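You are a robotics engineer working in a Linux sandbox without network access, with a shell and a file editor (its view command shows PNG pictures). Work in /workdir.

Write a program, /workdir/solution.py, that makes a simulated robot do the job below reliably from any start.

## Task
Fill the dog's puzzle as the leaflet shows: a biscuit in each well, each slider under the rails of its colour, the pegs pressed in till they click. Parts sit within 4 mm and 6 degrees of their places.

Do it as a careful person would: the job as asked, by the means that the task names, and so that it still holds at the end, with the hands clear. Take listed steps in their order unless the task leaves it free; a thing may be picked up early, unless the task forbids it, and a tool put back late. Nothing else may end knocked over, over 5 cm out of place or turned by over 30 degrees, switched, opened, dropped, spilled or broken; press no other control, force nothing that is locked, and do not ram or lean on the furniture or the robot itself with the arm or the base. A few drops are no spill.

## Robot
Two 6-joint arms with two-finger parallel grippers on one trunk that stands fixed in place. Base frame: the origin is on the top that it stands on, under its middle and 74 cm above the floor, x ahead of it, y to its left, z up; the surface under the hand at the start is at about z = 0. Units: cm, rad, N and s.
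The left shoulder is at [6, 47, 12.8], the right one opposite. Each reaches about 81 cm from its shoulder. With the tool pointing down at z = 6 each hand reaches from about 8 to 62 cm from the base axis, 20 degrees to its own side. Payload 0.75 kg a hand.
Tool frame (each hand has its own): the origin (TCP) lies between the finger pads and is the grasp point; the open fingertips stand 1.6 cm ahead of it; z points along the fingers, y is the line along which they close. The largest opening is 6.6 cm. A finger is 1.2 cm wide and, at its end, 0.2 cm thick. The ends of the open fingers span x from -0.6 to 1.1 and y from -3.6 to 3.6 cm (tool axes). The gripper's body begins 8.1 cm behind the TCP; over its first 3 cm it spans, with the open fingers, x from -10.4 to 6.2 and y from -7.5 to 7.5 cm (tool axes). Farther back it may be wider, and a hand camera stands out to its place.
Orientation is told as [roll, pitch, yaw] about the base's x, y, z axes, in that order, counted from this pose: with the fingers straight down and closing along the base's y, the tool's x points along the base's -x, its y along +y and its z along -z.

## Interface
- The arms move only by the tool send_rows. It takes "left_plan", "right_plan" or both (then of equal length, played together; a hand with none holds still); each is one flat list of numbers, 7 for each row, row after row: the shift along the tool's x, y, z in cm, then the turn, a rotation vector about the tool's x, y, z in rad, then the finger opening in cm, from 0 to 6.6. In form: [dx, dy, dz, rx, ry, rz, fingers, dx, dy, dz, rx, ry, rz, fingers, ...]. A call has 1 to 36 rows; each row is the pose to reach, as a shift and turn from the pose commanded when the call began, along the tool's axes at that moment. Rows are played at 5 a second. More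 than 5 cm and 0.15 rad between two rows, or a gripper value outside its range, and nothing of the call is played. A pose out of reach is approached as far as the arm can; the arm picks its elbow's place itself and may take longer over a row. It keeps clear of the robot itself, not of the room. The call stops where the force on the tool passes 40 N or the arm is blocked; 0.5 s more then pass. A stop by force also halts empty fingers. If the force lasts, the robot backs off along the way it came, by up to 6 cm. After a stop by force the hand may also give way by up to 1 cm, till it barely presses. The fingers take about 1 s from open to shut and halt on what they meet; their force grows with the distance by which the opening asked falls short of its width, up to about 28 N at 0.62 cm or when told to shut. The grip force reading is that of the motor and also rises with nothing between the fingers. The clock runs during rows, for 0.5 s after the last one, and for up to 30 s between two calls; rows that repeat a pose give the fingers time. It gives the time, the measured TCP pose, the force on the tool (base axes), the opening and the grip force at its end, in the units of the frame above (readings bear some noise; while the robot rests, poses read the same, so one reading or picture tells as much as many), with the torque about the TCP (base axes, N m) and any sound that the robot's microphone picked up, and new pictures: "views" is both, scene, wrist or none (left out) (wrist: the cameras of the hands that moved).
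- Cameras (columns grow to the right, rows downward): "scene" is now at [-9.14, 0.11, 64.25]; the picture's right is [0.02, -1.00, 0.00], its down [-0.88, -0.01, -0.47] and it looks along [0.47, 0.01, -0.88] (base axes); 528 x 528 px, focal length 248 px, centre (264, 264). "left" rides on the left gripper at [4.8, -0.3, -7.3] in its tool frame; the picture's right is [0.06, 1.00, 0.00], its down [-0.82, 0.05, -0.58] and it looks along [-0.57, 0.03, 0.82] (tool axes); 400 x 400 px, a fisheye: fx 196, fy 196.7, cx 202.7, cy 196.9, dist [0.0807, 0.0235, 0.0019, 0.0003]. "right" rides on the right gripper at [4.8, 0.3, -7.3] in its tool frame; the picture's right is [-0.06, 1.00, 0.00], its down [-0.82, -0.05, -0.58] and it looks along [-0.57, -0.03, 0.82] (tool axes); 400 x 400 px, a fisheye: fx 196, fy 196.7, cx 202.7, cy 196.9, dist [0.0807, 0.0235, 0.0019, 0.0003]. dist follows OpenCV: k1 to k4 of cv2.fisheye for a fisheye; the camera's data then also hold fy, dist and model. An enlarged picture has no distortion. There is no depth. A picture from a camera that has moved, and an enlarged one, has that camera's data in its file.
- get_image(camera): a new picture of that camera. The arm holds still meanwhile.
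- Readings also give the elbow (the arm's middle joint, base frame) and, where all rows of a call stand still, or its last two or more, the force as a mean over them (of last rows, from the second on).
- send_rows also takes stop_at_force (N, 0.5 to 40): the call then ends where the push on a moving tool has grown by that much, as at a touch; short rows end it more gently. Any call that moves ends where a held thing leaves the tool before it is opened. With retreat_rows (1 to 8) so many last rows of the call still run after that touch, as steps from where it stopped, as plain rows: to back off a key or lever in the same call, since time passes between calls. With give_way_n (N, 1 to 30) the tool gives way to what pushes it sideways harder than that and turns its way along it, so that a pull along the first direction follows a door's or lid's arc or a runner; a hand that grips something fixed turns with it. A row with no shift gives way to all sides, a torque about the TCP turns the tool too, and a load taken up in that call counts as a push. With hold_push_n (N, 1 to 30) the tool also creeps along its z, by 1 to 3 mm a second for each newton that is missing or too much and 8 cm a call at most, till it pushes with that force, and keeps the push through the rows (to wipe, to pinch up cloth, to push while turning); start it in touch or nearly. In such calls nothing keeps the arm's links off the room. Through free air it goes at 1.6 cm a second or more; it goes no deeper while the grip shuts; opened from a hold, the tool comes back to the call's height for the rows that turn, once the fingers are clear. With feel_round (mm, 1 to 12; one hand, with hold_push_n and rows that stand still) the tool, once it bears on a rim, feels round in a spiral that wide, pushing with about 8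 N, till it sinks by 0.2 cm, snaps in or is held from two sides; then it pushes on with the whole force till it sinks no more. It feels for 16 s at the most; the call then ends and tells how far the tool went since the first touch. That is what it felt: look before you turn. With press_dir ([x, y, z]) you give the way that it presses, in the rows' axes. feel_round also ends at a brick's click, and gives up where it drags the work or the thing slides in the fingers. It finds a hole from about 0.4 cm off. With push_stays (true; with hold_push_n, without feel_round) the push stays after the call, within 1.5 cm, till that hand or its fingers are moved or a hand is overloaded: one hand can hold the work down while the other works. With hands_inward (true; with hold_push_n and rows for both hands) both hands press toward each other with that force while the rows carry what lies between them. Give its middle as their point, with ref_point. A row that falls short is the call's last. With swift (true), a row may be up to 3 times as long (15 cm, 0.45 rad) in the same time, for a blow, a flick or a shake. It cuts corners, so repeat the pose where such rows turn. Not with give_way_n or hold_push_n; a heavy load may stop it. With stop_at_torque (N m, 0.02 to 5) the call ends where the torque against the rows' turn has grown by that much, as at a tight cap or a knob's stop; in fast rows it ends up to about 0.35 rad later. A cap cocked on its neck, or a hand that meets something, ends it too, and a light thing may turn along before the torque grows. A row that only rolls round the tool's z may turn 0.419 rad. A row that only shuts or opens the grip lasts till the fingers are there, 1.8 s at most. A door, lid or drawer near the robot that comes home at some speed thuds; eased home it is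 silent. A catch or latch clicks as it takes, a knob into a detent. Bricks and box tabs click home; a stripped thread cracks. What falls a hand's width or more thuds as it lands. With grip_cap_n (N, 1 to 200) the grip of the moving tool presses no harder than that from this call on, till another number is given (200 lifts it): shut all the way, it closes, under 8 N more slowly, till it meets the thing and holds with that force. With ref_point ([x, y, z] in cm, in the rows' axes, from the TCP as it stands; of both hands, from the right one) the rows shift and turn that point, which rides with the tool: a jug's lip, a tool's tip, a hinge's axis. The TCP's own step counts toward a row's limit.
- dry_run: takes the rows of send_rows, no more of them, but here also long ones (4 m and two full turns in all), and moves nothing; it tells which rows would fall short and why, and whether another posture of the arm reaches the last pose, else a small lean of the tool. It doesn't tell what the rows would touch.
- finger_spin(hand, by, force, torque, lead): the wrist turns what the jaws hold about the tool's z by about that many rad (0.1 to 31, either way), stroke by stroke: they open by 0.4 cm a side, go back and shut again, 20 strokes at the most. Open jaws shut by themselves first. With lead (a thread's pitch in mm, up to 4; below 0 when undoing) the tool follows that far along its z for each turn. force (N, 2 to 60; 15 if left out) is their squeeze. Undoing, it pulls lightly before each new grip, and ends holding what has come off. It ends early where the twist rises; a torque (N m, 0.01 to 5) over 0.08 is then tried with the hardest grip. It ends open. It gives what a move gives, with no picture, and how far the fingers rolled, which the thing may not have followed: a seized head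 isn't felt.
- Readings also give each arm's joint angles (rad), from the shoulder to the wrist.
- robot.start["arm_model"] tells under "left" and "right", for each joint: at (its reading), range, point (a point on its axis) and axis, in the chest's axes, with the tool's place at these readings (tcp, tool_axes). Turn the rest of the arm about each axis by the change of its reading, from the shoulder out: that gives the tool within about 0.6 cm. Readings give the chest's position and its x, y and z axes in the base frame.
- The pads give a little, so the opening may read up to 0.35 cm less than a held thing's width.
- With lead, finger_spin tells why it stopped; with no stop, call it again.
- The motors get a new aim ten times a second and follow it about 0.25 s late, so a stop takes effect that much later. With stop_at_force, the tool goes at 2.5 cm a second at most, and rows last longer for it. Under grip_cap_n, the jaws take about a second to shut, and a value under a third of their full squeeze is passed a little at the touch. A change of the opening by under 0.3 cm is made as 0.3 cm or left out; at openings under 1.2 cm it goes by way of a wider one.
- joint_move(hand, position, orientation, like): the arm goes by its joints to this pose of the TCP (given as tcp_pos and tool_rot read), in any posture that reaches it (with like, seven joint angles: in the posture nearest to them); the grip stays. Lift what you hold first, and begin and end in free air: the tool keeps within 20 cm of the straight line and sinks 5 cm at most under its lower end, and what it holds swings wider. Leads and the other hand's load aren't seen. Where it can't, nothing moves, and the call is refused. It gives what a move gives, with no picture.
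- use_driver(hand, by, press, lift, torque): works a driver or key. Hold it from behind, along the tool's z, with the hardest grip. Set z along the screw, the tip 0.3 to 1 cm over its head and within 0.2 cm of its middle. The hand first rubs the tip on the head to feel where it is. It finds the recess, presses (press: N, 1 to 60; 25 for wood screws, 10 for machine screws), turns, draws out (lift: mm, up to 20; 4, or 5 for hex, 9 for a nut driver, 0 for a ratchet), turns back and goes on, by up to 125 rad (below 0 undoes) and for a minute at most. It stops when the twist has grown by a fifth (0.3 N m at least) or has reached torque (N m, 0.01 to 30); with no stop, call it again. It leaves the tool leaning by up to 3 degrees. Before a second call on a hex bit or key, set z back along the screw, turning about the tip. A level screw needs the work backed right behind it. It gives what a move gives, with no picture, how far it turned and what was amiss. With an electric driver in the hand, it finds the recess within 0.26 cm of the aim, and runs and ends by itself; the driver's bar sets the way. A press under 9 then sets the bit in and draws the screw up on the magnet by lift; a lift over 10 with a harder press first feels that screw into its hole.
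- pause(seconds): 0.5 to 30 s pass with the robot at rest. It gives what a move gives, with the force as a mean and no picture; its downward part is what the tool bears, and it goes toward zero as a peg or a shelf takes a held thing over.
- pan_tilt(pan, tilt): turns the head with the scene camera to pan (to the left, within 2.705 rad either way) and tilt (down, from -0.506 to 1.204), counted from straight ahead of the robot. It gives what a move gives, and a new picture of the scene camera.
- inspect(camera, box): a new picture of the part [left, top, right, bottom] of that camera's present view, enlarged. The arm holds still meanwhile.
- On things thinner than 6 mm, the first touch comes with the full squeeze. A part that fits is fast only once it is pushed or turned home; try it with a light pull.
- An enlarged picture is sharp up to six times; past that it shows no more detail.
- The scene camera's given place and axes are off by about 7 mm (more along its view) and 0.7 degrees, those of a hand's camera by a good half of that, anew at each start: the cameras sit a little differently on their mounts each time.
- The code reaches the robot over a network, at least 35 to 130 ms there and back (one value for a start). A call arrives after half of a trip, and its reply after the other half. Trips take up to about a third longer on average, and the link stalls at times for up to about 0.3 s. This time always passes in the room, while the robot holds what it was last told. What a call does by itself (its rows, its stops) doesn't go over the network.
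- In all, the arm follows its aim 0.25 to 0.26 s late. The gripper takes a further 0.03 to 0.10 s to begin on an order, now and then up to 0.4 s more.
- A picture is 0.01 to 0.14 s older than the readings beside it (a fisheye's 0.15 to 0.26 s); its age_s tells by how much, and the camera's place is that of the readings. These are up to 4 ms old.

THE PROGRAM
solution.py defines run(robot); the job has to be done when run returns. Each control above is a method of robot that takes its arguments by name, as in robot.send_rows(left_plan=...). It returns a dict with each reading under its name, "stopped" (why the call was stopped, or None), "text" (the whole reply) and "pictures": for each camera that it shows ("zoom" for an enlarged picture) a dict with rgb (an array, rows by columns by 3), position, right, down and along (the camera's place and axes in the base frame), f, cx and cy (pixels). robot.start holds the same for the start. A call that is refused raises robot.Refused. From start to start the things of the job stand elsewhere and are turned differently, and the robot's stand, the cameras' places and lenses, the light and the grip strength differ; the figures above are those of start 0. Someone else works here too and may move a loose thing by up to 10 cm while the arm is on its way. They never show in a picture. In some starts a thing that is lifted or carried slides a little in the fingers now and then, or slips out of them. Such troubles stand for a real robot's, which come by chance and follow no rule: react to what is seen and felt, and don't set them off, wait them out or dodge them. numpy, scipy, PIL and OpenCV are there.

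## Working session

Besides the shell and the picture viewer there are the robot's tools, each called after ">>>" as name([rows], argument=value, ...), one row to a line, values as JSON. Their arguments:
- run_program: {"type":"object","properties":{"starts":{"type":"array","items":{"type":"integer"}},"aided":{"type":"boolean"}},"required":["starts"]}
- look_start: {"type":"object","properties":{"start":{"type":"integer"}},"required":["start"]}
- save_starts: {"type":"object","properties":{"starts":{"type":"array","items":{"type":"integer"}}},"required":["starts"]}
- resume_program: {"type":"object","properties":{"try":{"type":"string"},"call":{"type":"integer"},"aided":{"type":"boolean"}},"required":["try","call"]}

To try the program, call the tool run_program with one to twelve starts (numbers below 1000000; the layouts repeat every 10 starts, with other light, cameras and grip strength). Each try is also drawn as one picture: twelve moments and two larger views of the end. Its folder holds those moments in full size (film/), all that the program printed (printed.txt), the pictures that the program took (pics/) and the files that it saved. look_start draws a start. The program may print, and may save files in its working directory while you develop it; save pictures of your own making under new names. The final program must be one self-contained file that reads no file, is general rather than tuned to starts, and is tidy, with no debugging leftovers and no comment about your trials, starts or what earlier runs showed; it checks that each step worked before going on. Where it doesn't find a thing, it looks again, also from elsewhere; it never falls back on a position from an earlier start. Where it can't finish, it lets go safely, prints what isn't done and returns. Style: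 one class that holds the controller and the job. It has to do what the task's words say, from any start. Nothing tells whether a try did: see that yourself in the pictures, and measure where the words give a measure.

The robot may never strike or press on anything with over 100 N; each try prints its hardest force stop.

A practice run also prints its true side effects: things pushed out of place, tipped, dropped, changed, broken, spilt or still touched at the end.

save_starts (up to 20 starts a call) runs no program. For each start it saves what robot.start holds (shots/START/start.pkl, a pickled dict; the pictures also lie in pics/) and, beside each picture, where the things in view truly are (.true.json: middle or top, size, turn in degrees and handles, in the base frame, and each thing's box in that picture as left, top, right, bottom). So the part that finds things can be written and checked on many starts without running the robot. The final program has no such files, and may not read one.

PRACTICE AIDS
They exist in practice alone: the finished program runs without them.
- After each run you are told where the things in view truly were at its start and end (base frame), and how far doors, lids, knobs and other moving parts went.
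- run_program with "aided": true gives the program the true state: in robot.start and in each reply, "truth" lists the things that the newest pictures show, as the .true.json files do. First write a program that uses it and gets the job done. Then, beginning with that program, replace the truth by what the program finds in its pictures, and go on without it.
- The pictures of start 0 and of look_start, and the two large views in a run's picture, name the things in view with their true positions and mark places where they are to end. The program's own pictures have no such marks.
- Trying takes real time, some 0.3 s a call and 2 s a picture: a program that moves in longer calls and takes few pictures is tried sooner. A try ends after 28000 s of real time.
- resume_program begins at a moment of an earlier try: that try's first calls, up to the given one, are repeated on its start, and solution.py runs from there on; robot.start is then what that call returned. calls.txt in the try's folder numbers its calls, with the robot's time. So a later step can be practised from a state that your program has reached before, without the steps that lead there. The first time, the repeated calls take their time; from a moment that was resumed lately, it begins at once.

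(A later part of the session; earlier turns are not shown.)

```bash
cd /workdir && sed -n 420,860p solution.py
```

```text
def find_edges(picture, rim, reach):
    """Along each outline point's normal: where its paint ends, and how plain that edge is (0 to 1)."""
    offsets = np.arange(-reach - 3, reach + 3.1, 0.5)
    spots = rim.pixel[:, None] + offsets[:, None] * rim.normal[:, None]
    colours = sample(picture["colours"], spots)
    like = np.zeros((2, *spots.shape[:2]), np.float32)
    for paint in np.unique(rim.paint):
        chosen = rim.paint == paint
        like[:, chosen] = [sample(picture[key][paint], spots[chosen]) for key in ("maps", "glossy")]
    count = len(offsets) - 12
    inside = sum(like[..., k:k + count] for k in (0, 1, 2, 3)) / 4
    outside = sum(like[..., k:k + count] for k in (9, 10, 11, 12)) / 4
    slope = norm(colours[:, 7:7 + count] - colours[:, 5:5 + count], axis=2)
    plain = np.clip((inside - outside).max(0), 0, 1) * np.minimum(slope / 8, 1)
    middle = offsets[6:6 + count]
    peak = np.zeros_like(slope, bool)
    peak[:, 1:-1] = (slope[:, 1:-1] >= slope[:, :-2]) & (slope[:, 1:-1] > slope[:, 2:])
    score = peak * plain * np.sqrt(slope) / (1 + (middle / reach) ** 2)
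    best = np.clip(score.argmax(1), 1, count - 2)
    row = np.arange(len(best))
    before, top, after = (slope[row, best + k] for k in (-1, 0, 1))
    fine = np.clip(0.25 * (after - before) / np.maximum(2 * top - before - after, 1e-3), -0.5, 0.5)
    return rim.pixel + (middle[best] + fine)[:, None] * rim.normal, (plain * peak)[row, best]


def riding(camera, riders):
    return [thing(rider.shape, camera @ rider.pose) for rider in riders]


def fit(picture, camera, camera_slack, things, slacks, riders=(), reaches=(8, 4, 2.5)):
    """Moves the camera and the things till their outlines lie on the edges in the picture.

    A slack gives, as a spread for each of three shifts and three turns in world axes, how far a pose may be
    from its first guess; or it gives such changes as the columns of a matrix.
    Riders, posed in the camera's axes, only hide what is behind them.
    Returns the poses, how much of each outline should show, and the share of that which was found.
    """
    guesses = [camera] + [item.pose for item in things]
    freedom = block_diag(*(np.diag(slack) if np.ndim(slack) == 1 else slack for slack in (camera_slack, *slacks)))
    freedom = freedom[:, freedom.any(0)]
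    used = np.zeros(freedom.shape[1])
    poses = list(guesses)
    expected = matched = np.zeros(len(things))
    for reach in reaches:
        movers = [thing(item.shape, pose) for item, pose in zip(things, poses[1:])]
        rim = outline(picture, poses[0], movers, riding(poses[0], riders))
        if not len(rim.pixel):
            break
        edges, plain = find_edges(picture, rim, reach)
        trust = np.clip((plain - 0.1) / 0.3, 0, 1) * rim.weight
        for tolerance in np.geomspace(reach, max(0.6, reach / 5), 4):
            own = np.array(poses[1:])[rim.owner]
            world = np.einsum("nij,nj->ni", own[:, :3, :3], rim.local) + own[:, :3, 3]
            probes = world[:, None] + np.r_[np.zeros((1, 3)), 0.01 * np.eye(3)]
            across = ((project(picture, apply(inv(poses[0]), probes)) - edges[:, None]) * rim.normal[:, None]).sum(2)
            miss, slope = across[:, 0], (across[:, 1:] - across[:, :1]) / 0.01
            rows = np.zeros((len(world), len(poses), 6))
            rows[:, 0] = -np.c_[slope, np.cross(world - poses[0][:3, 3], slope)]
            rows[np.arange(len(world)), rim.owner + 1] = np.c_[slope, np.cross(world - own[:, :3, 3], slope)]
            rows = rows.reshape(len(world), -1) @ freedom
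            weights = trust / (1 + (miss / tolerance) ** 2) ** 2
            curvature = rows.T @ (rows * weights[:, None]) + np.eye(len(used))
            used -= np.linalg.solve(curvature, rows.T @ (weights * miss) + used)
            poses = [nudged(guess, step) for guess, step in zip(guesses, (freedom @ used).reshape(-1, 6))]
        expected = np.bincount(rim.owner, rim.weight, len(things))
        matched = np.bincount(rim.owner, trust * (np.abs(miss) < 1.5), len(things))
    return SimpleNamespace(camera=poses[0], poses=poses[1:], expected=expected, share=matched / (expected + 1))


def aim(picture, camera, things, riders, span):
    """Turns the camera, by up to span about each axis, till the things' paints fall on their colours."""
    _, rays, _, owner, paint = render(picture, camera, things + riding(camera, riders), 7)
    useful = (owner >= 0) & (owner < len(things)) & (paint != BLACK)
    rays, paint = rays[useful] @ camera[:3, :3], paint[useful]
    if len(paint) < 20:
        return camera
    weights = 1 / np.sqrt(np.bincount(paint)[paint] + 20.0)
    soft = np.array([cv2.blur(layer, (5, 5)) for layer in picture["maps"]])
    size = np.array(soft.shape[:0:-1]) - 1

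    def score(angles):
        column, row = np.clip(project(picture, rays @ turn(*angles)[:3, :3]), 0, size).round().astype(int).T
        return soft[paint, row, column] @ weights

    best = np.zeros(3)
    for stride, count, rolls in ((0.025, int(span / 0.025), 2), (0.012, 1, 2), (0.006, 1, 1)):
        steps = product(range(-count, count + 1), range(-count, count + 1), range(-2 * rolls, 2 * rolls + 1, 2))
        best = max((best + stride * np.array(step) for step in steps), key=score)
    return camera @ turn(*best)


# ---------------------------------------------------------------- searching the scene picture

def ground_point(picture, camera, pixel, height):
    ray = camera[:3, :3] @ rays_of(picture, pixel)
    return camera[:3, 3] + ray * (height - camera[2, 3]) / ray[2]


def patches(like, least):
    """The convex outlines of a map's regions of at least so many pixels."""
    mask = cv2.morphologyEx(np.uint8(cv2.blur(like, (5, 5)) > 0.5), cv2.MORPH_OPEN, np.ones((5, 5)))
    regions = cv2.findContours(mask, cv2.RETR_EXTERNAL, cv2.CHAIN_APPROX_SIMPLE)[0]
    return [cv2.convexHull(region) for region in regions if cv2.contourArea(region) > least]


def silhouette(picture, camera, item, corner, side):
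    """A square mask, from this corner of the picture on, of the pixels that the thing covers."""
    mask = np.zeros((side, side), np.uint8)
    for body in item.shape:
        pixels = project(picture, apply(inv(camera) @ item.pose, body.corners)) - corner
        cv2.fillConvexPoly(mask, cv2.convexHull(np.int32(pixels * 16)), 1, shift=4)
    return mask


def peaks(like, width, least):
    """The pixels at which a map, blurred over this width, peaks above the least value; the highest first."""
    soft = cv2.blur(cv2.blur(like, (width, width)), (width, width))
    rows, columns = np.nonzero((soft > least) & (soft >= cv2.dilate(soft, np.ones((width, width)))))
    return np.c_[columns, rows][np.argsort(-soft[rows, columns])]


def best_match(picture, camera, like, pixel, shape, attitudes, level):
    """The pose, in one of the attitudes on a top at this level, in which a shape stands out best near a pixel.

    Returns how well it stands out in the map (0 to 1, less for a toppled shape), and that pose.
    """
    middle = middle_of(shape)
    scale = picture["f"] / (ground_point(picture, camera, pixel, level) - camera[:3, 3]).dot(camera[:3, 2])
    radius = 1.3 * scale * max(norm(body.corners - middle, axis=1).max() for body in shape)
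    half, play = int(radius) + 6, int(radius / 3)
    window = cv2.getRectSubPix(like, (2 * (half + play) + 1,) * 2, tuple(map(float, pixel)))
    best = (-1.0, None)
    for attitude in attitudes:
        centre = apply(attitude, middle)
        height = level + centre[2] - foot_of(shape, attitude)
        pose = shift(*(ground_point(picture, camera, pixel, height) - centre)) @ attitude
        mask = silhouette(picture, camera, thing(shape, pose), pixel - half, 2 * half + 1)
        ring = cv2.dilate(mask, np.ones((9, 9))) - mask
        response = cv2.matchTemplate(window, np.float32(mask / mask.sum() - ring / ring.sum()), cv2.TM_CCORR)
        _, score, _, offset = cv2.minMaxLoc(response * (1 if attitude[2, 2] > 0.7 else 0.85))
        if score > best[0]:
            best = score, shift(*(ground_point(picture, camera, pixel + offset - play, height) - centre)) @ attitude
    return best


# ---------------------------------------------------------------- kinematics

JOINTS = [0, 1, 3, 4, 5, 6]
FINGERS_DOWN = turn(y=np.pi)


def hand_pose(place, yaw, tilt=0.0):
    """A tool pose with the fingers down, leaning away from the hand's camera by the tilt."""
    return flat(*place, yaw) @ turn(y=-tilt) @ FINGERS_DOWN


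def chain_of(start, side):
    model = start["arm_model"][side]
    chest = np.array(start["chest position"])
    tool = shift(*(chest + model["tcp"]))
    tool[:3, :3] = Rotation.from_matrix(np.array(model["tool_axes"]).T).as_matrix()
    return SimpleNamespace(angles=np.array(model["at"])[JOINTS], limits=np.array(model["range"])[JOINTS], tool=tool,
                           points=np.array(model["point"])[JOINTS] + chest, axes=unit(np.array(model["axis"])[JOINTS]))


def forward(chain, angles):
    """The tool's pose at these joint angles, and how it shifts and turns with each of them."""
    link = np.eye(4)
    points, axes = np.zeros((2, 6, 3))
    for k, (point, axis, change) in enumerate(zip(chain.points, chain.axes, angles - chain.angles)):
        points[k], axes[k] = apply(link, point), link[:3, :3] @ axis
        link = link @ shift(*point) @ turn(*(axis * change)) @ shift(*-point)
    pose = link @ chain.tool
    return pose, np.c_[np.cross(axes, pose[:3, 3] - points), axes].T


def elbow_at(chain, angles):
    swing, lean = (turn(*(chain.axes[k] * (angles - chain.angles)[k])) for k in (0, 1))
    return chain.points[1] + apply(swing @ lean, chain.points[2] - chain.points[1])


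def inverse(chain, pose, angles):
    """The joint angles, near the given ones, that bring the tool to the pose; None if there are none."""
    for _ in range(40):
        here, jacobian = forward(chain, angles)
        step = np.linalg.lstsq(jacobian, gap(pose, here), rcond=None)[0]
        angles = angles + step * min(1.0, 0.3 / max(np.abs(step).max(), 1e-9))
        if np.abs(step).max() < 1e-4:
            return angles
    return None


def between(start, end, longest, widest):
    """Evenly spaced poses after start up to end, no farther apart than the given shift and turn."""
    change = gap(end, start)
    count = max(1, int(np.ceil(max(norm(change[:3]) / longest, norm(change[3:]) / widest))))
    return [nudged(start, change * k / count) for k in range(1, count + 1)]


def error_terms(chain, angles):
    """How the usual flaws of an arm (joint zeros, sag, its stand) each move the tool off its reading."""
    pose, jacobian = forward(chain, angles)
    sag = jacobian[:, 1:5] * jacobian[2, 1:5] / 50
    stand = np.r_[np.cross(np.eye(3), pose[:3, 3] - chain.points[0]).T, np.eye(3)]
    return np.c_[0.035 * jacobian, 0.02 * sag, np.eye(6, 3), 0.012 * stand]


def lag_scale(chain, angles):
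    """The joints' friction here against its usual value; the shoulder's grows with the arm's reach."""
    reach = abs(forward(chain, angles)[1][2, 1])
    return np.array([1, (reach + 10) / 45, 1, 1, 1, 1])


# ---------------------------------------------------------------- the controller and the job

STIFFNESS = np.array([200.0, 340.0, 280.0, 30.0, 105.0, 25.0])  # N m per rad
FRICTION_LAGS = np.array([[-3, -33, -11, -3, -4, -4], [3, -4, 0, 3, 3, 4]]) / 1000  # turning back, turning on
FINGERTIPS = (0.35, 0, 1.6)
CLEAR_HEIGHT = 7.2
ELBOW_RADIUS = 4.7
NEAREST_WALL = 54.5  # the left arm's foot reaches this far
FULL_FORCE = 32
ROUNDS = 25
TILTS = np.radians([0, 5, 10, 15, 20, 25, 30, 35, -10, -20, -30])
ROLLS = (0, 0.17, -0.17, 0.35, -0.35)
GRIPS = {  # the height on the part, its place between the fingers, its width, the fingers' play, their force
    "biscuit": dict(height=0.92, pad=(0.32, 0, 1.3), width=1.16, plays=(1.0, 0.45), force=6, firm=True),
    "slider": dict(height=1.9, pad=(0.3, 0, 0.9), width=2.2, plays=(2.0, 1.0), force=200, firm=True),
    "peg": dict(height=4.3, pad=(0.3, 0, 1.0), width=2.7, plays=(1.9, 1.0), force=200, firm=True),
}


class PuzzleFiller:
    """Finds the puzzle and its parts, and puts them together with both arms.

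    A step that goes wrong raises an error; the job then frees the hands, looks anew and tries again.
    """

    def __init__(self, robot):
        self.robot = robot
        self.arms = [
            SimpleNamespace(side=side, sign=sign, chain=chain_of(robot.start, side), opening=6.6, squeeze=200,
                            load=None, lags=FRICTION_LAGS.copy(), flaws=np.zeros(16), doubt=np.eye(16),
                            rest=np.zeros(6), seen_at=np.zeros(3), mount=None, gains=None, calibrated=False)
            for side, sign in (("left", 1), ("right", -1))]
        self.scene = robot.start["pictures"]["scene"]
        self.scene_camera = camera_pose(self.scene)
        self.board = self.view = None
        self.wall, self.stops = NEAREST_WALL, 0
        self.bays = [SimpleNamespace(x=side * CHANNEL_X, end=end, paint=None, presses=0, clicked=False)
                     for side, end in BAYS]
        self.parts, self.trays, self.sockets, self.leaflets = [], [], [], []
        self.misses, self.grasps, self.sounds = [], [], []
        self.note(robot.start)
        for arm in self.arms:
            arm.aim = arm.read

    # ------------------------------------------------------------ moving

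    def note(self, reply):
        """Takes over the readings of a reply."""
        self.reply = reply
        self.sounds.append(reply.get("heard") or "")
        for arm in self.arms:
            attitude = turn(*Rotation.from_euler("xyz", reply[arm.side + "_tool_rot"]).as_rotvec())
            arm.read = shift(*reply[arm.side + "_tcp_pos"]) @ attitude @ FINGERS_DOWN
            angles = np.array(reply[arm.side + "_joint angles"])[JOINTS]
            exact = inverse(arm.chain, arm.read, angles)
            arm.angles = angles if exact is None else exact
            arm.width = reply[arm.side + "_opening"]

    def error(self, arm, angles):
        """How far the tool truly lies from its reading at these angles, as the hand's camera has shown."""
        away = norm(forward(arm.chain, angles)[0][:3, 3] - arm.seen_at)
        return error_terms(arm.chain, angles) @ arm.flaws + arm.rest * np.exp(-(away / 15) ** 2)

    def learn_error(self, arm, tool):
        """Updates the arm's flaws from a true pose of the tool (a Kalman step)."""
        terms, seen = error_terms(arm.chain, arm.angles), gap(tool, arm.read)
        noise = np.diag([0.12] * 3 + [0.008] * 3) ** 2
        gain = arm.doubt @ terms.T @ inv(terms @ arm.doubt @ terms.T + noise)
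        arm.flaws = arm.flaws + gain @ (seen - terms @ arm.flaws)
        arm.doubt = arm.doubt - gain @ terms @ arm.doubt + 0.0004 * np.eye(len(arm.flaws))
        arm.rest, arm.seen_at = seen - terms @ arm.flaws, arm.read[:3, 3]

    def tool(self, arm):
        return nudged(arm.read, self.error(arm, arm.angles))

    def angles_for(self, arm, pose, near=None):
        """The joint readings at which the tool truly has this pose, if it is in reach and clear of the wall."""
        angles = np.array([-arm.sign * self.outward(arm, pose[:3, 3]), 0.2, 1.7, 0, 1.2, 0]) if near is None else near
        for _ in range(2):
            angles = inverse(arm.chain, nudged(pose, -self.error(arm, angles)), angles)
            if angles is None:
                break
        else:
            inside = (angles > arm.chain.limits[:, 0] + 0.05) & (angles < arm.chain.limits[:, 1] - 0.05)
            if inside.all() and angles[2] > 0.35 and elbow_at(arm.chain, angles)[1] + ELBOW_RADIUS < self.wall:
                return angles
        raise ValueError(f"the {arm.side} arm can't reach {pose[:3, 3].round(1)}")

    def at_ease(self, arm, pose):
        """Whether the arm takes a pose with a well bent elbow, far from the wall, the leaflet and its limits."""
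        try:
            angles = self.angles_for(arm, pose)
        except ValueError:
            return False
        spare = np.abs(arm.chain.limits - angles[:, None]).min()
        leftmost = max(elbow_at(arm.chain, angles)[1] + ELBOW_RADIUS, apply(pose, HAND_BODY.corners)[:, 1].max())
        clear = all(room_between(thing([HAND_BODY], pose), leaflet) > 1.2 for leaflet in self.leaflets)
        return angles[2] > 0.85 and spare > 0.15 and leftmost < self.wall - 1 and clear

    def clears_body(self, arm, pose):
        """Whether the hand keeps clear of the robot itself in this pose, even if it strays toward the shoulder."""
        aim = shift(*0.5 * unit(arm.chain.points[0, :2] - pose[:2, 3])) @ nudged(pose, -self.error(arm, arm.angles))
        return "robot's body" not in self.robot.dry_run(**self.rows(arm, [shift(z=6) @ aim, aim]))["text"]

    def rows(self, arm, poses):
        rows = [[*gap(inv(arm.aim) @ pose, np.eye(4)), arm.opening] for pose in poses]
        return {arm.side + "_plan": np.ravel(rows).tolist()}

    def command(self, arm, angles):
        """Commands a posture outright, so that the pose from which rows count is known exactly."""
        arm.aim = forward(arm.chain, angles)[0]
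        turns = Rotation.from_matrix((arm.aim @ FINGERS_DOWN)[:3, :3]).as_euler("xyz")
        self.note(self.robot.joint_move(hand=arm.side, position=arm.aim[:3, 3].tolist(), orientation=turns.tolist(),
                                        like=np.insert(angles, 2, 0).tolist()))

    def send(self, arm, poses, **options):
        """Plays one call's commanded poses. Notices if the load is gone, and returns what cut the call short."""
        self.note(self.robot.send_rows(**self.rows(arm, poses), grip_cap_n=arm.squeeze, **options))
        hitch = self.reply["stopped"] or next((text for key, text in self.reply.items() if "out of reach" in key), None)
        arm.aim = poses[-1]
        if hitch or options:
            self.command(arm, arm.angles + arm.lags.mean(0) * lag_scale(arm.chain, arm.angles))
        if arm.load and arm.width < 0.5 * min(arm.load.grip.width, 2):
            part, arm.load = arm.load, None
            self.parts = [other for other in self.parts if other is not part]
            raise RuntimeError(f"the {part.kind} slipped out of the fingers")
        return hitch

    def play(self, arm, aims, hold=1):
        """Sends the arm through these commanded poses."""
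        path = []
        for start, end in zip([arm.aim, *aims], aims):
            path += between(start, end, 4.0, 0.14)
        path += [path[-1]] * hold
        for first in range(0, len(path), 36):
            hitch = self.send(arm, path[first:first + 36])
            if hitch:
                self.stops += "force" in hitch or "blocked" in hitch
                raise RuntimeError(f"the {arm.side} arm was held up: {hitch}")

    def lag(self, arm):
        aimed = inverse(arm.chain, arm.aim, arm.angles)
        return np.zeros(6) if aimed is None else (aimed - arm.angles) / lag_scale(arm.chain, arm.angles)

    def drive(self, arm, path, touching=False):
        """Follows a path of joint angles, leading each joint by what its friction takes in that direction."""
        aims, angles, lag, way = [], arm.angles, np.clip(self.lag(arm), *arm.lags), np.zeros(6)
        for ahead in path:
            way = np.where(np.abs(ahead - angles) > 0.0007, np.sign(ahead - angles), way)
            lag = np.where(way == 0, lag, np.where(way > 0, arm.lags[1], arm.lags[0]))
            aims.append(forward(arm.chain, ahead + lag * lag_scale(arm.chain, ahead))[0])
            angles = ahead
        self.play(arm, aims)
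        if not touching and self.reply[arm.side + "_wrist_force"][2] < 9:
            lag = self.lag(arm)
            for row, moved in enumerate((way < 0, way > 0)):
                arm.lags[row, moved] += 0.6 * np.clip(lag - arm.lags[row], -0.02, 0.02)[moved]
            arm.lags = np.sort(np.clip(arm.lags, FRICTION_LAGS - 0.022, FRICTION_LAGS + 0.022), axis=0)

    def move(self, arm, *goals, stride=2.5, touching=False):
        """Takes the tool along straight lines through these true poses."""
        path, angles = [], arm.angles
        for start, end in zip([self.tool(arm), *goals], goals):
            for pose in between(start, end, stride, 0.12):
                angles = self.angles_for(arm, pose, angles)
                path.append(angles)
        self.drive(arm, path, touching)

    def settle(self, arm, goal, tolerance):
        """Trims the pose till the fingertips, or what they hold, are this near the goal sideways."""
        point = arm.load.pose[:3, 3] if arm.load else FINGERTIPS
        for attempt in range(7):
            tool = self.tool(arm)
            miss = gap(goal @ shift(*point), tool @ shift(*point))
            if miss[2] < -0.3 and self.reply[arm.side + "_wrist_force"][2] > 9:  # it has come to rest on something
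                self.press(arm, 0)
                return miss
            if attempt == 6 or (norm(miss[:2]) < tolerance and abs(miss[2]) < 0.2 and norm(miss[3:]) < 0.02):
                return miss
            jacobian = forward(arm.chain, arm.angles)[1]
            jacobian[:3] += np.cross(jacobian[3:].T, tool[:3, :3] @ point).T
            weights = 1 / np.array([0.02, 0.02, 0.08, 0.008, 0.008, 0.005])
            reluctance = np.diag(1 / np.array([0.006, 0.003, 0.006, 0.015, 0.015, 0.03]))
            if norm(miss[:3]) > 0.4:
                reluctance /= 10
            rows, wanted = np.r_[jacobian * weights[:, None], reluctance], np.r_[miss * weights, np.zeros(6)]
            self.drive(arm, [arm.angles + np.linalg.lstsq(rows, wanted, rcond=None)[0]])

    def press(self, arm, force):
        """Pushes straight down with about this force."""
        torques = forward(arm.chain, arm.angles)[1][2] * -force / 100
        ease = arm.lags.mean(0) * [1, 0, 1, 1, 1, 1]
        goal = forward(arm.chain, arm.angles + ease + torques / STIFFNESS)[0]
        self.play(arm, between(arm.aim, goal, 0.4, 0.1), hold=2)

    def lowest(self, arm, tool):
        """The height of the lowest point of the hand and its load, with the tool in this pose."""
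        heights = [apply(tool, FINGERTIPS)[2], foot_of([HAND_BODY], tool)]
        return min(heights + [foot_of(arm.load.shape, tool @ arm.load.pose)] if arm.load else heights)

    def raised(self, arm, tool):
        return shift(z=max(0.0, CLEAR_HEIGHT - self.lowest(arm, tool))) @ tool

    def travel(self, arm, goal):
        """Rises over everything on the table, swings across by the joints, and goes down to the goal."""
        start = self.angles_for(arm, self.raised(arm, self.tool(arm)), arm.angles)
        end = self.angles_for(arm, self.raised(arm, goal))
        swing = np.linspace(start, end, 2 + int(np.abs((end - start) * [1.6, 1.6, 1.6, 1, 1, 1]).max() / 0.1))
        poses = [nudged(forward(arm.chain, angles)[0], self.error(arm, angles)) for angles in swing]
        self.move(arm, *(self.raised(arm, pose) for pose in poses), goal, stride=3.5)

    def grip(self, arm, opening, squeeze=None):
        arm.opening, arm.squeeze = opening, squeeze or arm.squeeze
        self.play(arm, [arm.aim], hold=2)

    def outward(self, arm, place):
        """The direction from the shoulder to a place: the yaw in which the hand is at ease there."""
        return azimuth(place[:2] - arm.chain.points[0, :2])

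    def easy_tilts(self, arm, place, yaw, height=9):
        """The leans with which the hand is at ease at this height over a place, the handiest first."""
        return [tilt for tilt in TILTS if self.at_ease(arm, hand_pose((*place[:2], height), yaw, tilt))] or [0.6]

    def over(self, arm, place, height, swivel=0.0):
        """An easy pose of the tool at this height over a place."""
        yaw = self.outward(arm, place) + swivel
        return hand_pose((*place[:2], height), yaw, self.easy_tilts(arm, place, yaw, height)[0])
```

```bash
cd /workdir && sed -n 860,1220p solution.py
```

```text
        return hand_pose((*place[:2], height), yaw, self.easy_tilts(arm, place, yaw, height)[0])

    def park(self, arm):
        """Takes the arm out of the scene camera's view, to a commanded pose that is known exactly."""
        home = hand_pose((30, 40 * arm.sign, 24), -0.28 * arm.sign)
        if norm(gap(arm.aim, home)) < 1e-3:
            return
        angles = inverse(arm.chain, home, self.angles_for(arm, home))
        try:
            self.travel(arm, nudged(home, self.error(arm, angles)))
        except ValueError:  # from a stretched or twisted posture: straight up, then by the joints
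            rise = max(0, CLEAR_HEIGHT + 6 - self.lowest(arm, self.tool(arm)))
            self.send(arm, between(arm.aim, shift(z=rise) @ arm.aim, 2, 0.1))
        self.command(arm, angles)

    # ------------------------------------------------------------ what is known of the table

    def on_board(self, place):
        return (np.abs(apply(inv(self.board.pose), (*place[:2], 0))[:2]) < HALF_BOARD).all()

    def level_at(self, place):
        """The height of the top at a place: the puzzle, a tray or the table."""
        if self.on_board(place):
            return CHANNEL_FLOOR
        spot = tuple(map(float, place[:2]))
        return TRAY_TOP if any(cv2.pointPolygonTest(tray, spot, False) > 0 for tray in self.trays) else 0.0

    def room_for(self, item, but):
        """How far a thing would be from all that stands on the table, but for one part."""
        others = [other for other in self.parts + self.sockets
                  if other is not but and norm(other.pose[:3, 3] - item.pose[:3, 3]) < 20]
        return min(room_between(item, other) for other in [self.bare_board(), *others])

    def bare_board(self):
        return thing([body for body in self.board.shape if body.paint != BLACK], self.board.pose)

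    def seat(self, bay, y, z, sign=1):
        """The pose of a part in a bay, this far from the middle and at this height, for the hand of this sign."""
        return self.board.pose @ flat(bay.x, bay.end * y, z, -sign * np.pi / 2)

    def misfit(self, part, bay):
        """How far a part lies from its place in a bay: along the channel, across it, upward, and in yaw."""
        pose = inv(self.seat(bay, *PLACES[part.kind])) @ part.pose
        return np.r_[pose[:3, 3], 0.0 if part.kind == "peg" else wrap(yaw_of(pose), np.pi)]

    def is_home(self, part, bay):
        misfit = self.misfit(part, bay)
        square = abs(misfit[3]) < 0.08 and part.pose[2, 2] > 0.98
        return norm(misfit[:2]) < 0.33 and misfit[2] < 0.5 and square and (bay.clicked or part.kind != "peg")

    def in_channel(self, pose, bay):
        x, y, z = (inv(self.board.pose) @ pose)[:3, 3]
        return abs(x - bay.x) < 0.4 and y * bay.end > 0 and z < CHANNEL_FLOOR + 0.4 and pose[2, 2] > 0.996

    def misses_at(self, place):
        """How often the hand went to take a part at this place in vain."""
        return sum(norm((place - miss)[:2]) < 2.5 for miss in self.misses)

    def open_bays(self, kind):
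        return [bay for bay in self.bays if not any(part.bay is bay and part.kind == kind for part in self.parts)]

    def bay_for(self, part):
        """The open bay in which a part lies already, else the first one that takes it."""
        bays = [bay for bay in self.open_bays(part.kind) if part.kind != "slider" or part.paint == bay.paint]
        return next((bay for bay in bays if norm(self.misfit(part, bay)[:2]) < 2), bays[0])

    # ------------------------------------------------------------ searching pictures

    def overview(self, ahead):
        """A band across the table, this far ahead, pieced together from three enlarged scene pictures."""
        rows, columns = self.scene["rgb"].shape[:2]
        side = columns // 3
        middle = project(self.scene, apply(inv(self.scene_camera), (ahead, 0, 0)))[1]
        top = int(np.clip(middle - side / 2, 0, rows - side))
        tiles = [self.robot.inspect(camera="scene", box=[k * side, top, (k + 1) * side, top + side])["pictures"]["zoom"]
                 for k in range(3)]
        picture = dict(tiles[0], rgb=np.hstack([tile["rgb"] for tile in tiles]))
        return develop(picture, table_gains(picture))

    def rail_paints(self, picture, pose):
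        """The paint of each bay's rails, with the puzzle in this pose."""
        paints = []
        for bay in self.bays:
            rails = [[(bay.x + x, bay.end * y, RAIL_TOP) for x in (-2.5, 2.5) for y in np.linspace(1.5, 5.5, 9)]]
            pixels = project(picture, apply(inv(self.scene_camera) @ pose, rails))
            paints.append(max(COLOURS, key=lambda paint: sample(picture["maps"][paint], pixels).sum()))
        return paints

    def find_board(self, picture):
        """Finds the puzzle and its rails' colours, if it can; its known size also corrects the camera's pose."""
        camera, like = self.scene_camera, picture["maps"][[WOOD, *COLOURS]].sum(0)
        guesses = [best_match(picture, camera, like, pixel, SLAB, yaws(turn(z=-np.pi / 2), np.pi, 60), 0)[1]
                   for pixel in peaks(like, 181, 0.2)[:2]]
        guesses = [pose @ shift(x, y) for pose in guesses for x, y in ((0, 1), (0, -1), (1, 0), (-1, 0))]
        fits = []
        for pose in guesses + ([self.board.pose] if self.board else []):
            paints = self.rail_paints(picture, pose)
            seated = [thing(part.shape, inv(camera) @ pose @ inv(self.board.pose) @ part.pose)
                      for part in self.parts if part.bay]
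            found = fit(picture, camera, [0] * 6 if self.board else [0.7, 0.7, 1, 0.012, 0.012, 0.012],
                        [thing(board_shape(paints), pose)], [(2, 2, 0, 0, 0, 0.1)], seated, (16, 10, 5, 2.5))
            if len(set(paints)) == len(paints) and found.share[0] > 0.5:
                fits.append((found, paints))
        if fits:
            found, paints = max(fits, key=lambda pair: pair[0].share[0])
            self.scene_camera, self.board = found.camera, thing(board_shape(paints), found.poses[0])
            for bay, paint in zip(self.bays, paints):
                bay.paint = paint
        return bool(fits)

    def find_wall(self, picture):
        """How far, at the least, the table reaches to the left, where a wall runs along it."""
        xs, ys = np.meshgrid(np.arange(22, 32), np.arange(NEAREST_WALL, 70, 0.25))
        pixels = project(picture, apply(inv(self.scene_camera), np.stack([xs, ys + 1.5, 0 * xs], -1)))
        table = sample(picture["maps"][[TABLE, BAKE, WOOD]].sum(0), pixels) * in_frame(picture, pixels)
        return ys[np.argmin(table.mean(1) > 0.4), 0]

    def find_leaflets(self, picture):
        """The standing leaflet, if the long white edge of its foot shows on the table."""
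        poses = np.array([flat(x, y, 0, yaw) for x in np.arange(25, 55, 0.5) for y in range(-44, 45, 2)
                          for yaw in np.radians(range(-15, 16, 2))])
        edge = np.array([(x, y, 0, 1) for x in (-0.7, 0.7) for y in range(-20, 21, 2)])
        pixels = project(picture, (inv(self.scene_camera) @ poses @ edge.T)[:, :3].transpose(0, 2, 1))
        white = np.concatenate([sample(picture["maps"][WHITE], batch) for batch in np.array_split(pixels, 4)])
        contrast = np.diff(white.reshape(len(poses), 2, -1).mean(2))[:, 0]
        return [thing(LEAFLET, poses[contrast.argmax()])] if contrast.max() > 0.45 else []

    def likeness(self, picture, camera, paint):
        """The map of a paint, with the rails and the seated parts that look like it toned down."""
        like, alike = (biscuit_map(picture), (BAKE, YELLOW)) if paint == BAKE else (picture["maps"][paint], (paint,))
        most = np.ones_like(like)
        for item in [self.board, *(part for part in self.parts if part.bay)]:
            for body in (body for body in item.shape if body.paint in alike):
                pixels = project(picture, apply(inv(camera) @ item.pose, body.corners))
                cv2.fillConvexPoly(most, cv2.convexHull(np.int32(pixels)), 0.25)
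        return np.minimum(like, cv2.erode(most, np.ones((3, 3))))

    def on_table(self, picture, camera, place):
        """Whether a place lies within reach on the table, and not on the trunk, the leaflet or the floor."""
        if self.level_at(place) > 0:
            return True
        side = int(12 * picture["f"] / camera[2, 3])
        pixel = tuple(map(float, project(picture, apply(inv(camera), place))))
        shares = [cv2.getRectSubPix(layer, (side, side), pixel).mean() for layer in picture["maps"]]
        bare = shares[TABLE] + shares[BAKE] + shares[TRAY] + shares[WOOD]
        clear = all(room_between(thing(SOCKET, shift(*place)), leaflet) > 0.6 for leaflet in self.leaflets)
        within = -8 < place[0] < 56 and abs(place[1]) < 52 and norm(place[:2]) > 7.5
        return within and clear and bare > 0.35 and shares[WHITE] < 0.35

    def missing(self, paint):
        return (1 if paint in COLOURS else len(self.bays)) - sum(part.paint == paint for part in self.parts)

    def find_parts(self, picture, camera, paint, least=0.33):
        """Adds the likeliest parts of one paint in a picture, as many as are missing, if they stand out well enough."""
        kind, shape, like = KINDS[paint], SHAPES[paint], self.likeness(picture, camera, paint)
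        width = int((2.7 if kind == "slider" else 1.65) * picture["f"] / camera[2, 3]) | 1
        attitudes, matches = sum(ATTITUDES[kind], []), []
        for pixel in peaks(like, width, 0.2)[:120]:
            if (camera[:3, :3] @ rays_of(picture, pixel))[2] > -0.45:
                continue
            place = ground_point(picture, camera, pixel, 2.0)
            if self.on_table(picture, camera, place):
                score, pose = best_match(picture, camera, like, pixel, shape, attitudes, self.level_at(place))
                matches.append((score * 0.8 ** self.misses_at(place), pose))
        for score, pose in sorted(matches, key=lambda match: -match[0]):
            part = new_part(paint, pose)
            apart = all(norm((centre_of(part) - centre_of(other))[:2]) > 1.9
                        for other in self.parts if other.paint == paint)
            if self.missing(paint) and score > least and apart:
                found = fit(picture, camera, [0] * 6, [part], [(0.4, 0.4, 0, 0, 0, 0.15)], reaches=(4, 2.5))
                part.pose = found.poses[0]
                self.parts.append(part)

    def shows(self, picture, camera, part):
        """Whether a part shows in its place: by its outline or, a biscuit deep in its well, by its colour."""
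        if part.kind == "biscuit":
            top = [[(x, y, 1.3) for x in np.linspace(-1.5, 1.5, 13)] for y in np.linspace(-0.7, 0.7, 7)]
            part.sure = sample(biscuit_map(picture), project(picture, apply(inv(camera) @ part.pose, top))).mean() > 0.1
            return part.sure
        blinds = self.blinds(camera, [other for other in self.parts if other.bay and other is not part])
        found = fit(picture, camera, [0] * 6, [part], [(0.3, 0.3, 0, 0, 0, 0.03)], blinds, (6, 3, 2.5))
        return found.share[0] > 0.4 and norm(gap(found.poses[0], part.pose)) < 0.35

    def survey(self):
        """Parks the arms, finds the puzzle and the loose parts anew, and checks the seated parts."""
        for arm in self.arms:
            self.park(arm)
        for ahead in (23, 33, 13):
            picture = self.overview(ahead)
            if self.find_board(picture):
                break
        else:
            raise RuntimeError("the puzzle isn't to be seen")
        camera, self.wall, self.leaflets = self.scene_camera, self.find_wall(picture), self.find_leaflets(picture)
        trays = patches(picture["maps"][TRAY], 12000)
        self.trays = [np.float32([ground_point(picture, camera, pixel, TRAY_TOP)[:2] for pixel in tray[:, 0]])
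                      for tray in trays]
        rule_out_table(picture, [*trays, project(picture, apply(inv(camera) @ self.board.pose, SLAB[0].corners))])
        seated = [part for part in self.parts if part.bay]
        for part in seated:
            part.pose = self.seat(part.bay, *PLACES[part.kind])
        self.parts = [part for part in seated if part.sure or self.shows(picture, camera, part)]
        fallen = [new_part(BAKE, self.seat(bay, *PLACES["biscuit"])) for bay in self.open_bays("biscuit")]
        self.parts += [part for part in fallen if self.shows(picture, camera, part)]
        for ahead in (None, 5, 40):
            if ahead and any(map(self.missing, KINDS)):
                picture = self.overview(ahead)
            for paint in filter(self.missing, KINDS):
                self.find_parts(picture, camera, paint)
        self.sockets = self.sockets or [thing(SOCKET, part.pose) for part in self.parts if part.kind == "peg"]

    def search(self, kind):
        """Looks for a missing part with the hands' cameras, from several places over the table."""
        for arm in self.arms:
            self.ready(arm)
            for x, y in ((2, 24), (14, 12), (16, 30), (30, 30), (32, 8)):
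                self.travel(arm, self.over(arm, np.array([x, y * arm.sign]), 17))
                self.look(arm)
                for paint in (paint for paint in KINDS if KINDS[paint] == kind and self.missing(paint)):
                    self.find_parts(self.view.picture, self.view.camera, paint, least=0.42)
                if self.loose(kind):
                    return
        self.misses = []
        raise LookupError(f"no loose {kind} is to be seen")

    def loose(self, kind):
        return [part for part in self.parts if part.kind == kind and not part.bay]

    # ------------------------------------------------------------ measuring with the hands' cameras

    def photo(self, arm):
        return self.robot.get_image(camera=arm.side)["pictures"][arm.side]

    def find_mount(self, arm):
        """Measures where the camera sits on the hand, from the outline of the open fingers."""
        self.grip(arm, 6.6)
        for x, y in ((30, 40), (8, 22), (36, 14)):
            self.travel(arm, self.over(arm, np.array([x, y * arm.sign]), 20))
            picture = self.photo(arm)
            arm.gains = table_gains(picture)
            tool = inv(camera_pose(picture)) @ arm.read
            found = fit(develop(picture, arm.gains), np.eye(4), [0] * 6, [thing(finger_shape(6.6), tool)],
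                        [[0.4] * 3 + [0.007] * 3], [thing(palm_shape(6.6), tool)], (20, 12, 6, 3, 3))
            if found.share[0] > 0.6:
                return inv(found.poses[0])
        raise RuntimeError(f"the {arm.side} camera doesn't show the fingers")

    def ready(self, arm):
        """Parks the other arm, and calibrates this one if that is still to do."""
        for other in self.arms:
            if other is not arm:
                self.park(other)
        if not arm.calibrated:
            self.calibrate(arm)

    def calibrate(self, arm):
        """Learns the arm's camera and flaws from two views of the puzzle."""
        arm.mount = self.find_mount(arm)
        arm.flaws, arm.doubt, arm.rest = np.zeros(16), np.eye(16), np.zeros(6)
        views = 0
        for x, y, z, tilt in ((0, 14, 16, 0.1), (0, 6, 10, 0.3), (-3, 10, 18, 0.2), (-2, 8, 12, 0.1)):
            place = apply(self.board.pose, (x, y * arm.sign, z))
            self.travel(arm, hand_pose(place, self.heading(arm), tilt))
            views += self.look(arm)
            if views == 2:
                arm.calibrated = True
                return
        raise RuntimeError(f"the {arm.side} camera doesn't show the puzzle")

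    def look(self, arm, target=None):
        """Measures the tool's true pose from the things in view, then the poses of its load and of the target.

        Returns whether the puzzle shows where it should.
        """
        picture = develop(self.photo(arm), arm.gains)
        to_tool, camera = inv(arm.mount), self.tool(arm) @ arm.mount
        parts = [part for part in self.parts if part is not arm.load and part is not target
                 and norm(part.pose[:3, 3] - camera[:3, 3]) < 26]
        riders = [thing(finger_shape(arm.width - 0.1) + palm_shape(arm.width - 0.1), to_tool)]
        if arm.load:
            self.view = SimpleNamespace(picture=picture, camera=arm.mount, blinds=riders + self.blinds(camera, parts))
            if arm.load.grip.firm:
                self.measure_load(arm.load)
            riders.append(thing(arm.load.shape, to_tool @ arm.load.pose))
        terms = error_terms(arm.chain, arm.angles)
        slack = np.sqrt(np.diag(terms @ arm.doubt @ terms.T)) + ([0.2] * 3 + [0.008] * 3)
        if slack[3:].max() > 0.03:
            camera = aim(picture, camera, [self.board, *parts], riders, 0.15)
        screens = riders + ([thing(target.shape, inv(camera) @ target.pose)] if target else [])
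        slacks = [(0.05, 0.05, 0.02, 0, 0, 0.005)] + [(0.15, 0.15, 0.05, 0, 0, 0.02)] * len(parts)
        found = fit(picture, camera, slack, [self.board, *parts], slacks, screens, (12, 6, 3, 2.5))
        agreed = found.share @ found.expected > 0.45 * found.expected.sum() > 10
        if agreed:
            self.learn_error(arm, found.camera @ to_tool)
            for item, pose, share in zip([self.board, *parts], found.poses, found.share):
                item.pose = pose if share > 0.4 else item.pose
        camera = self.tool(arm) @ arm.mount
        self.view = SimpleNamespace(picture=picture, camera=camera, blinds=riders + self.blinds(camera, parts))
        if target:
            self.measure_target(target)
        return agreed and found.share[0] > 0.45

    def check(self, arm, part):
        """Measures a part that was let go against the puzzle."""
        if not self.look(arm, part) or part.share < 0.4:
            raise RuntimeError(f"the {part.kind} or the puzzle isn't where it should be")

    def blinds(self, camera, parts):
        """What may hide a part, posed in the camera's axes."""
        return [thing(item.shape, inv(camera) @ item.pose) for item in (self.bare_board(), *parts)]

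    def measure(self, part, likely, unlikely=None):
        """Fits a part to the last view, and keeps the fit if it is any good. Tells whether the unlikely case holds.

        A case is a list of guesses and their slack; the unlikely one counts only if it fits clearly better.
        """
        def best_fit(guesses, slack):
            fits = [fit(view.picture, view.camera, [0] * 6, [thing(part.shape, guess)], [slack], view.blinds, reaches)
                    for guess in guesses for reaches in ((12, 6, 3, 2.5), (5, 3, 2.5))]
            for found in fits if free and part.kind != "peg" else ():
                if room_between(thing(part.shape, found.poses[0]), self.bare_board()) < -0.45:
                    found.share[0] = 0  # it can't lie inside the wood
            return max(fits, key=lambda found: found.expected[0] * (found.share[0] - 0.35))

        view, free = self.view, all(arm.load is not part for arm in self.arms)
        best = first = best_fit(*likely)
        if unlikely and first.share[0] < 0.85:
            best = max(first, best_fit(*unlikely), key=lambda found: found.share[0] + 0.12 * (found is first))
        part.share = best.share[0]
        if part.share > 0.4:
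            part.pose = spun(part, best.poses[0], yaw_of(inv(best.poses[0]) @ part.pose))
        return best is not first

    def measure_load(self, part):
        """Measures how a part sits in the fingers, where it may have slid and turned about the grip."""
        about_grip = np.eye(6)
        about_grip[:3, 3:] = np.cross(part.taken[:3, 2] * part.grip.height, np.eye(3)).T
        roll = 0.08 if part.kind == "biscuit" else 0.02  # the pads keep a knob or a head upright
        if self.measure(part, ([part.taken], about_grip * (0.3, 0.02, 0.3, 0.02, 0.03, 0.1)),
                        ([part.taken], about_grip * (0.4, 0.03, 0.4, roll, 0.2, 0.15))):
            part.taken = part.pose

    def measure_target(self, part):
        """Measures a part that lies free. Near its bay, it is likely to lie in one of the ways that the bay allows."""
        bay = self.bay_for(part)
        along, across, above, _ = self.misfit(part, bay)
        seat, anyhow = self.seat(bay, *PLACES[part.kind]), ([part.pose], (0.6, 0.6, 0.3, 0.04, 0.04, 0.15))
        near = abs(across) <= 1.5 and -1.5 < -along * bay.end < (10 if part.kind == "slider" else 1.5)
        if is_toppled(part) or not near:
            self.measure(part, anyhow)
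        elif part.kind == "slider":
            lane = block_diag(seat[:3, :3], np.eye(3)) * (0.6, 0.06, 0, 0, 0, 0.012)
            self.measure(part, ([seat @ shift(x=along)], lane), anyhow)
        elif part.kind == "peg":
            self.measure(part, ([seat, seat @ shift(z=1)], (0.05, 0.05, 0.6, 0.03, 0.03, 0)), anyhow)
        else:
            self.measure(part, ([seat, seat @ shift(along, across)], (0.4, 0.4, 0, 0, 0, 0.15)), anyhow)

    def locate(self, arm, part):
        """Measures from above how a loose part lies; if not as thought, every way that it can rest is tried."""
        arm.opening, place = 6.6, centre_of(part)
```

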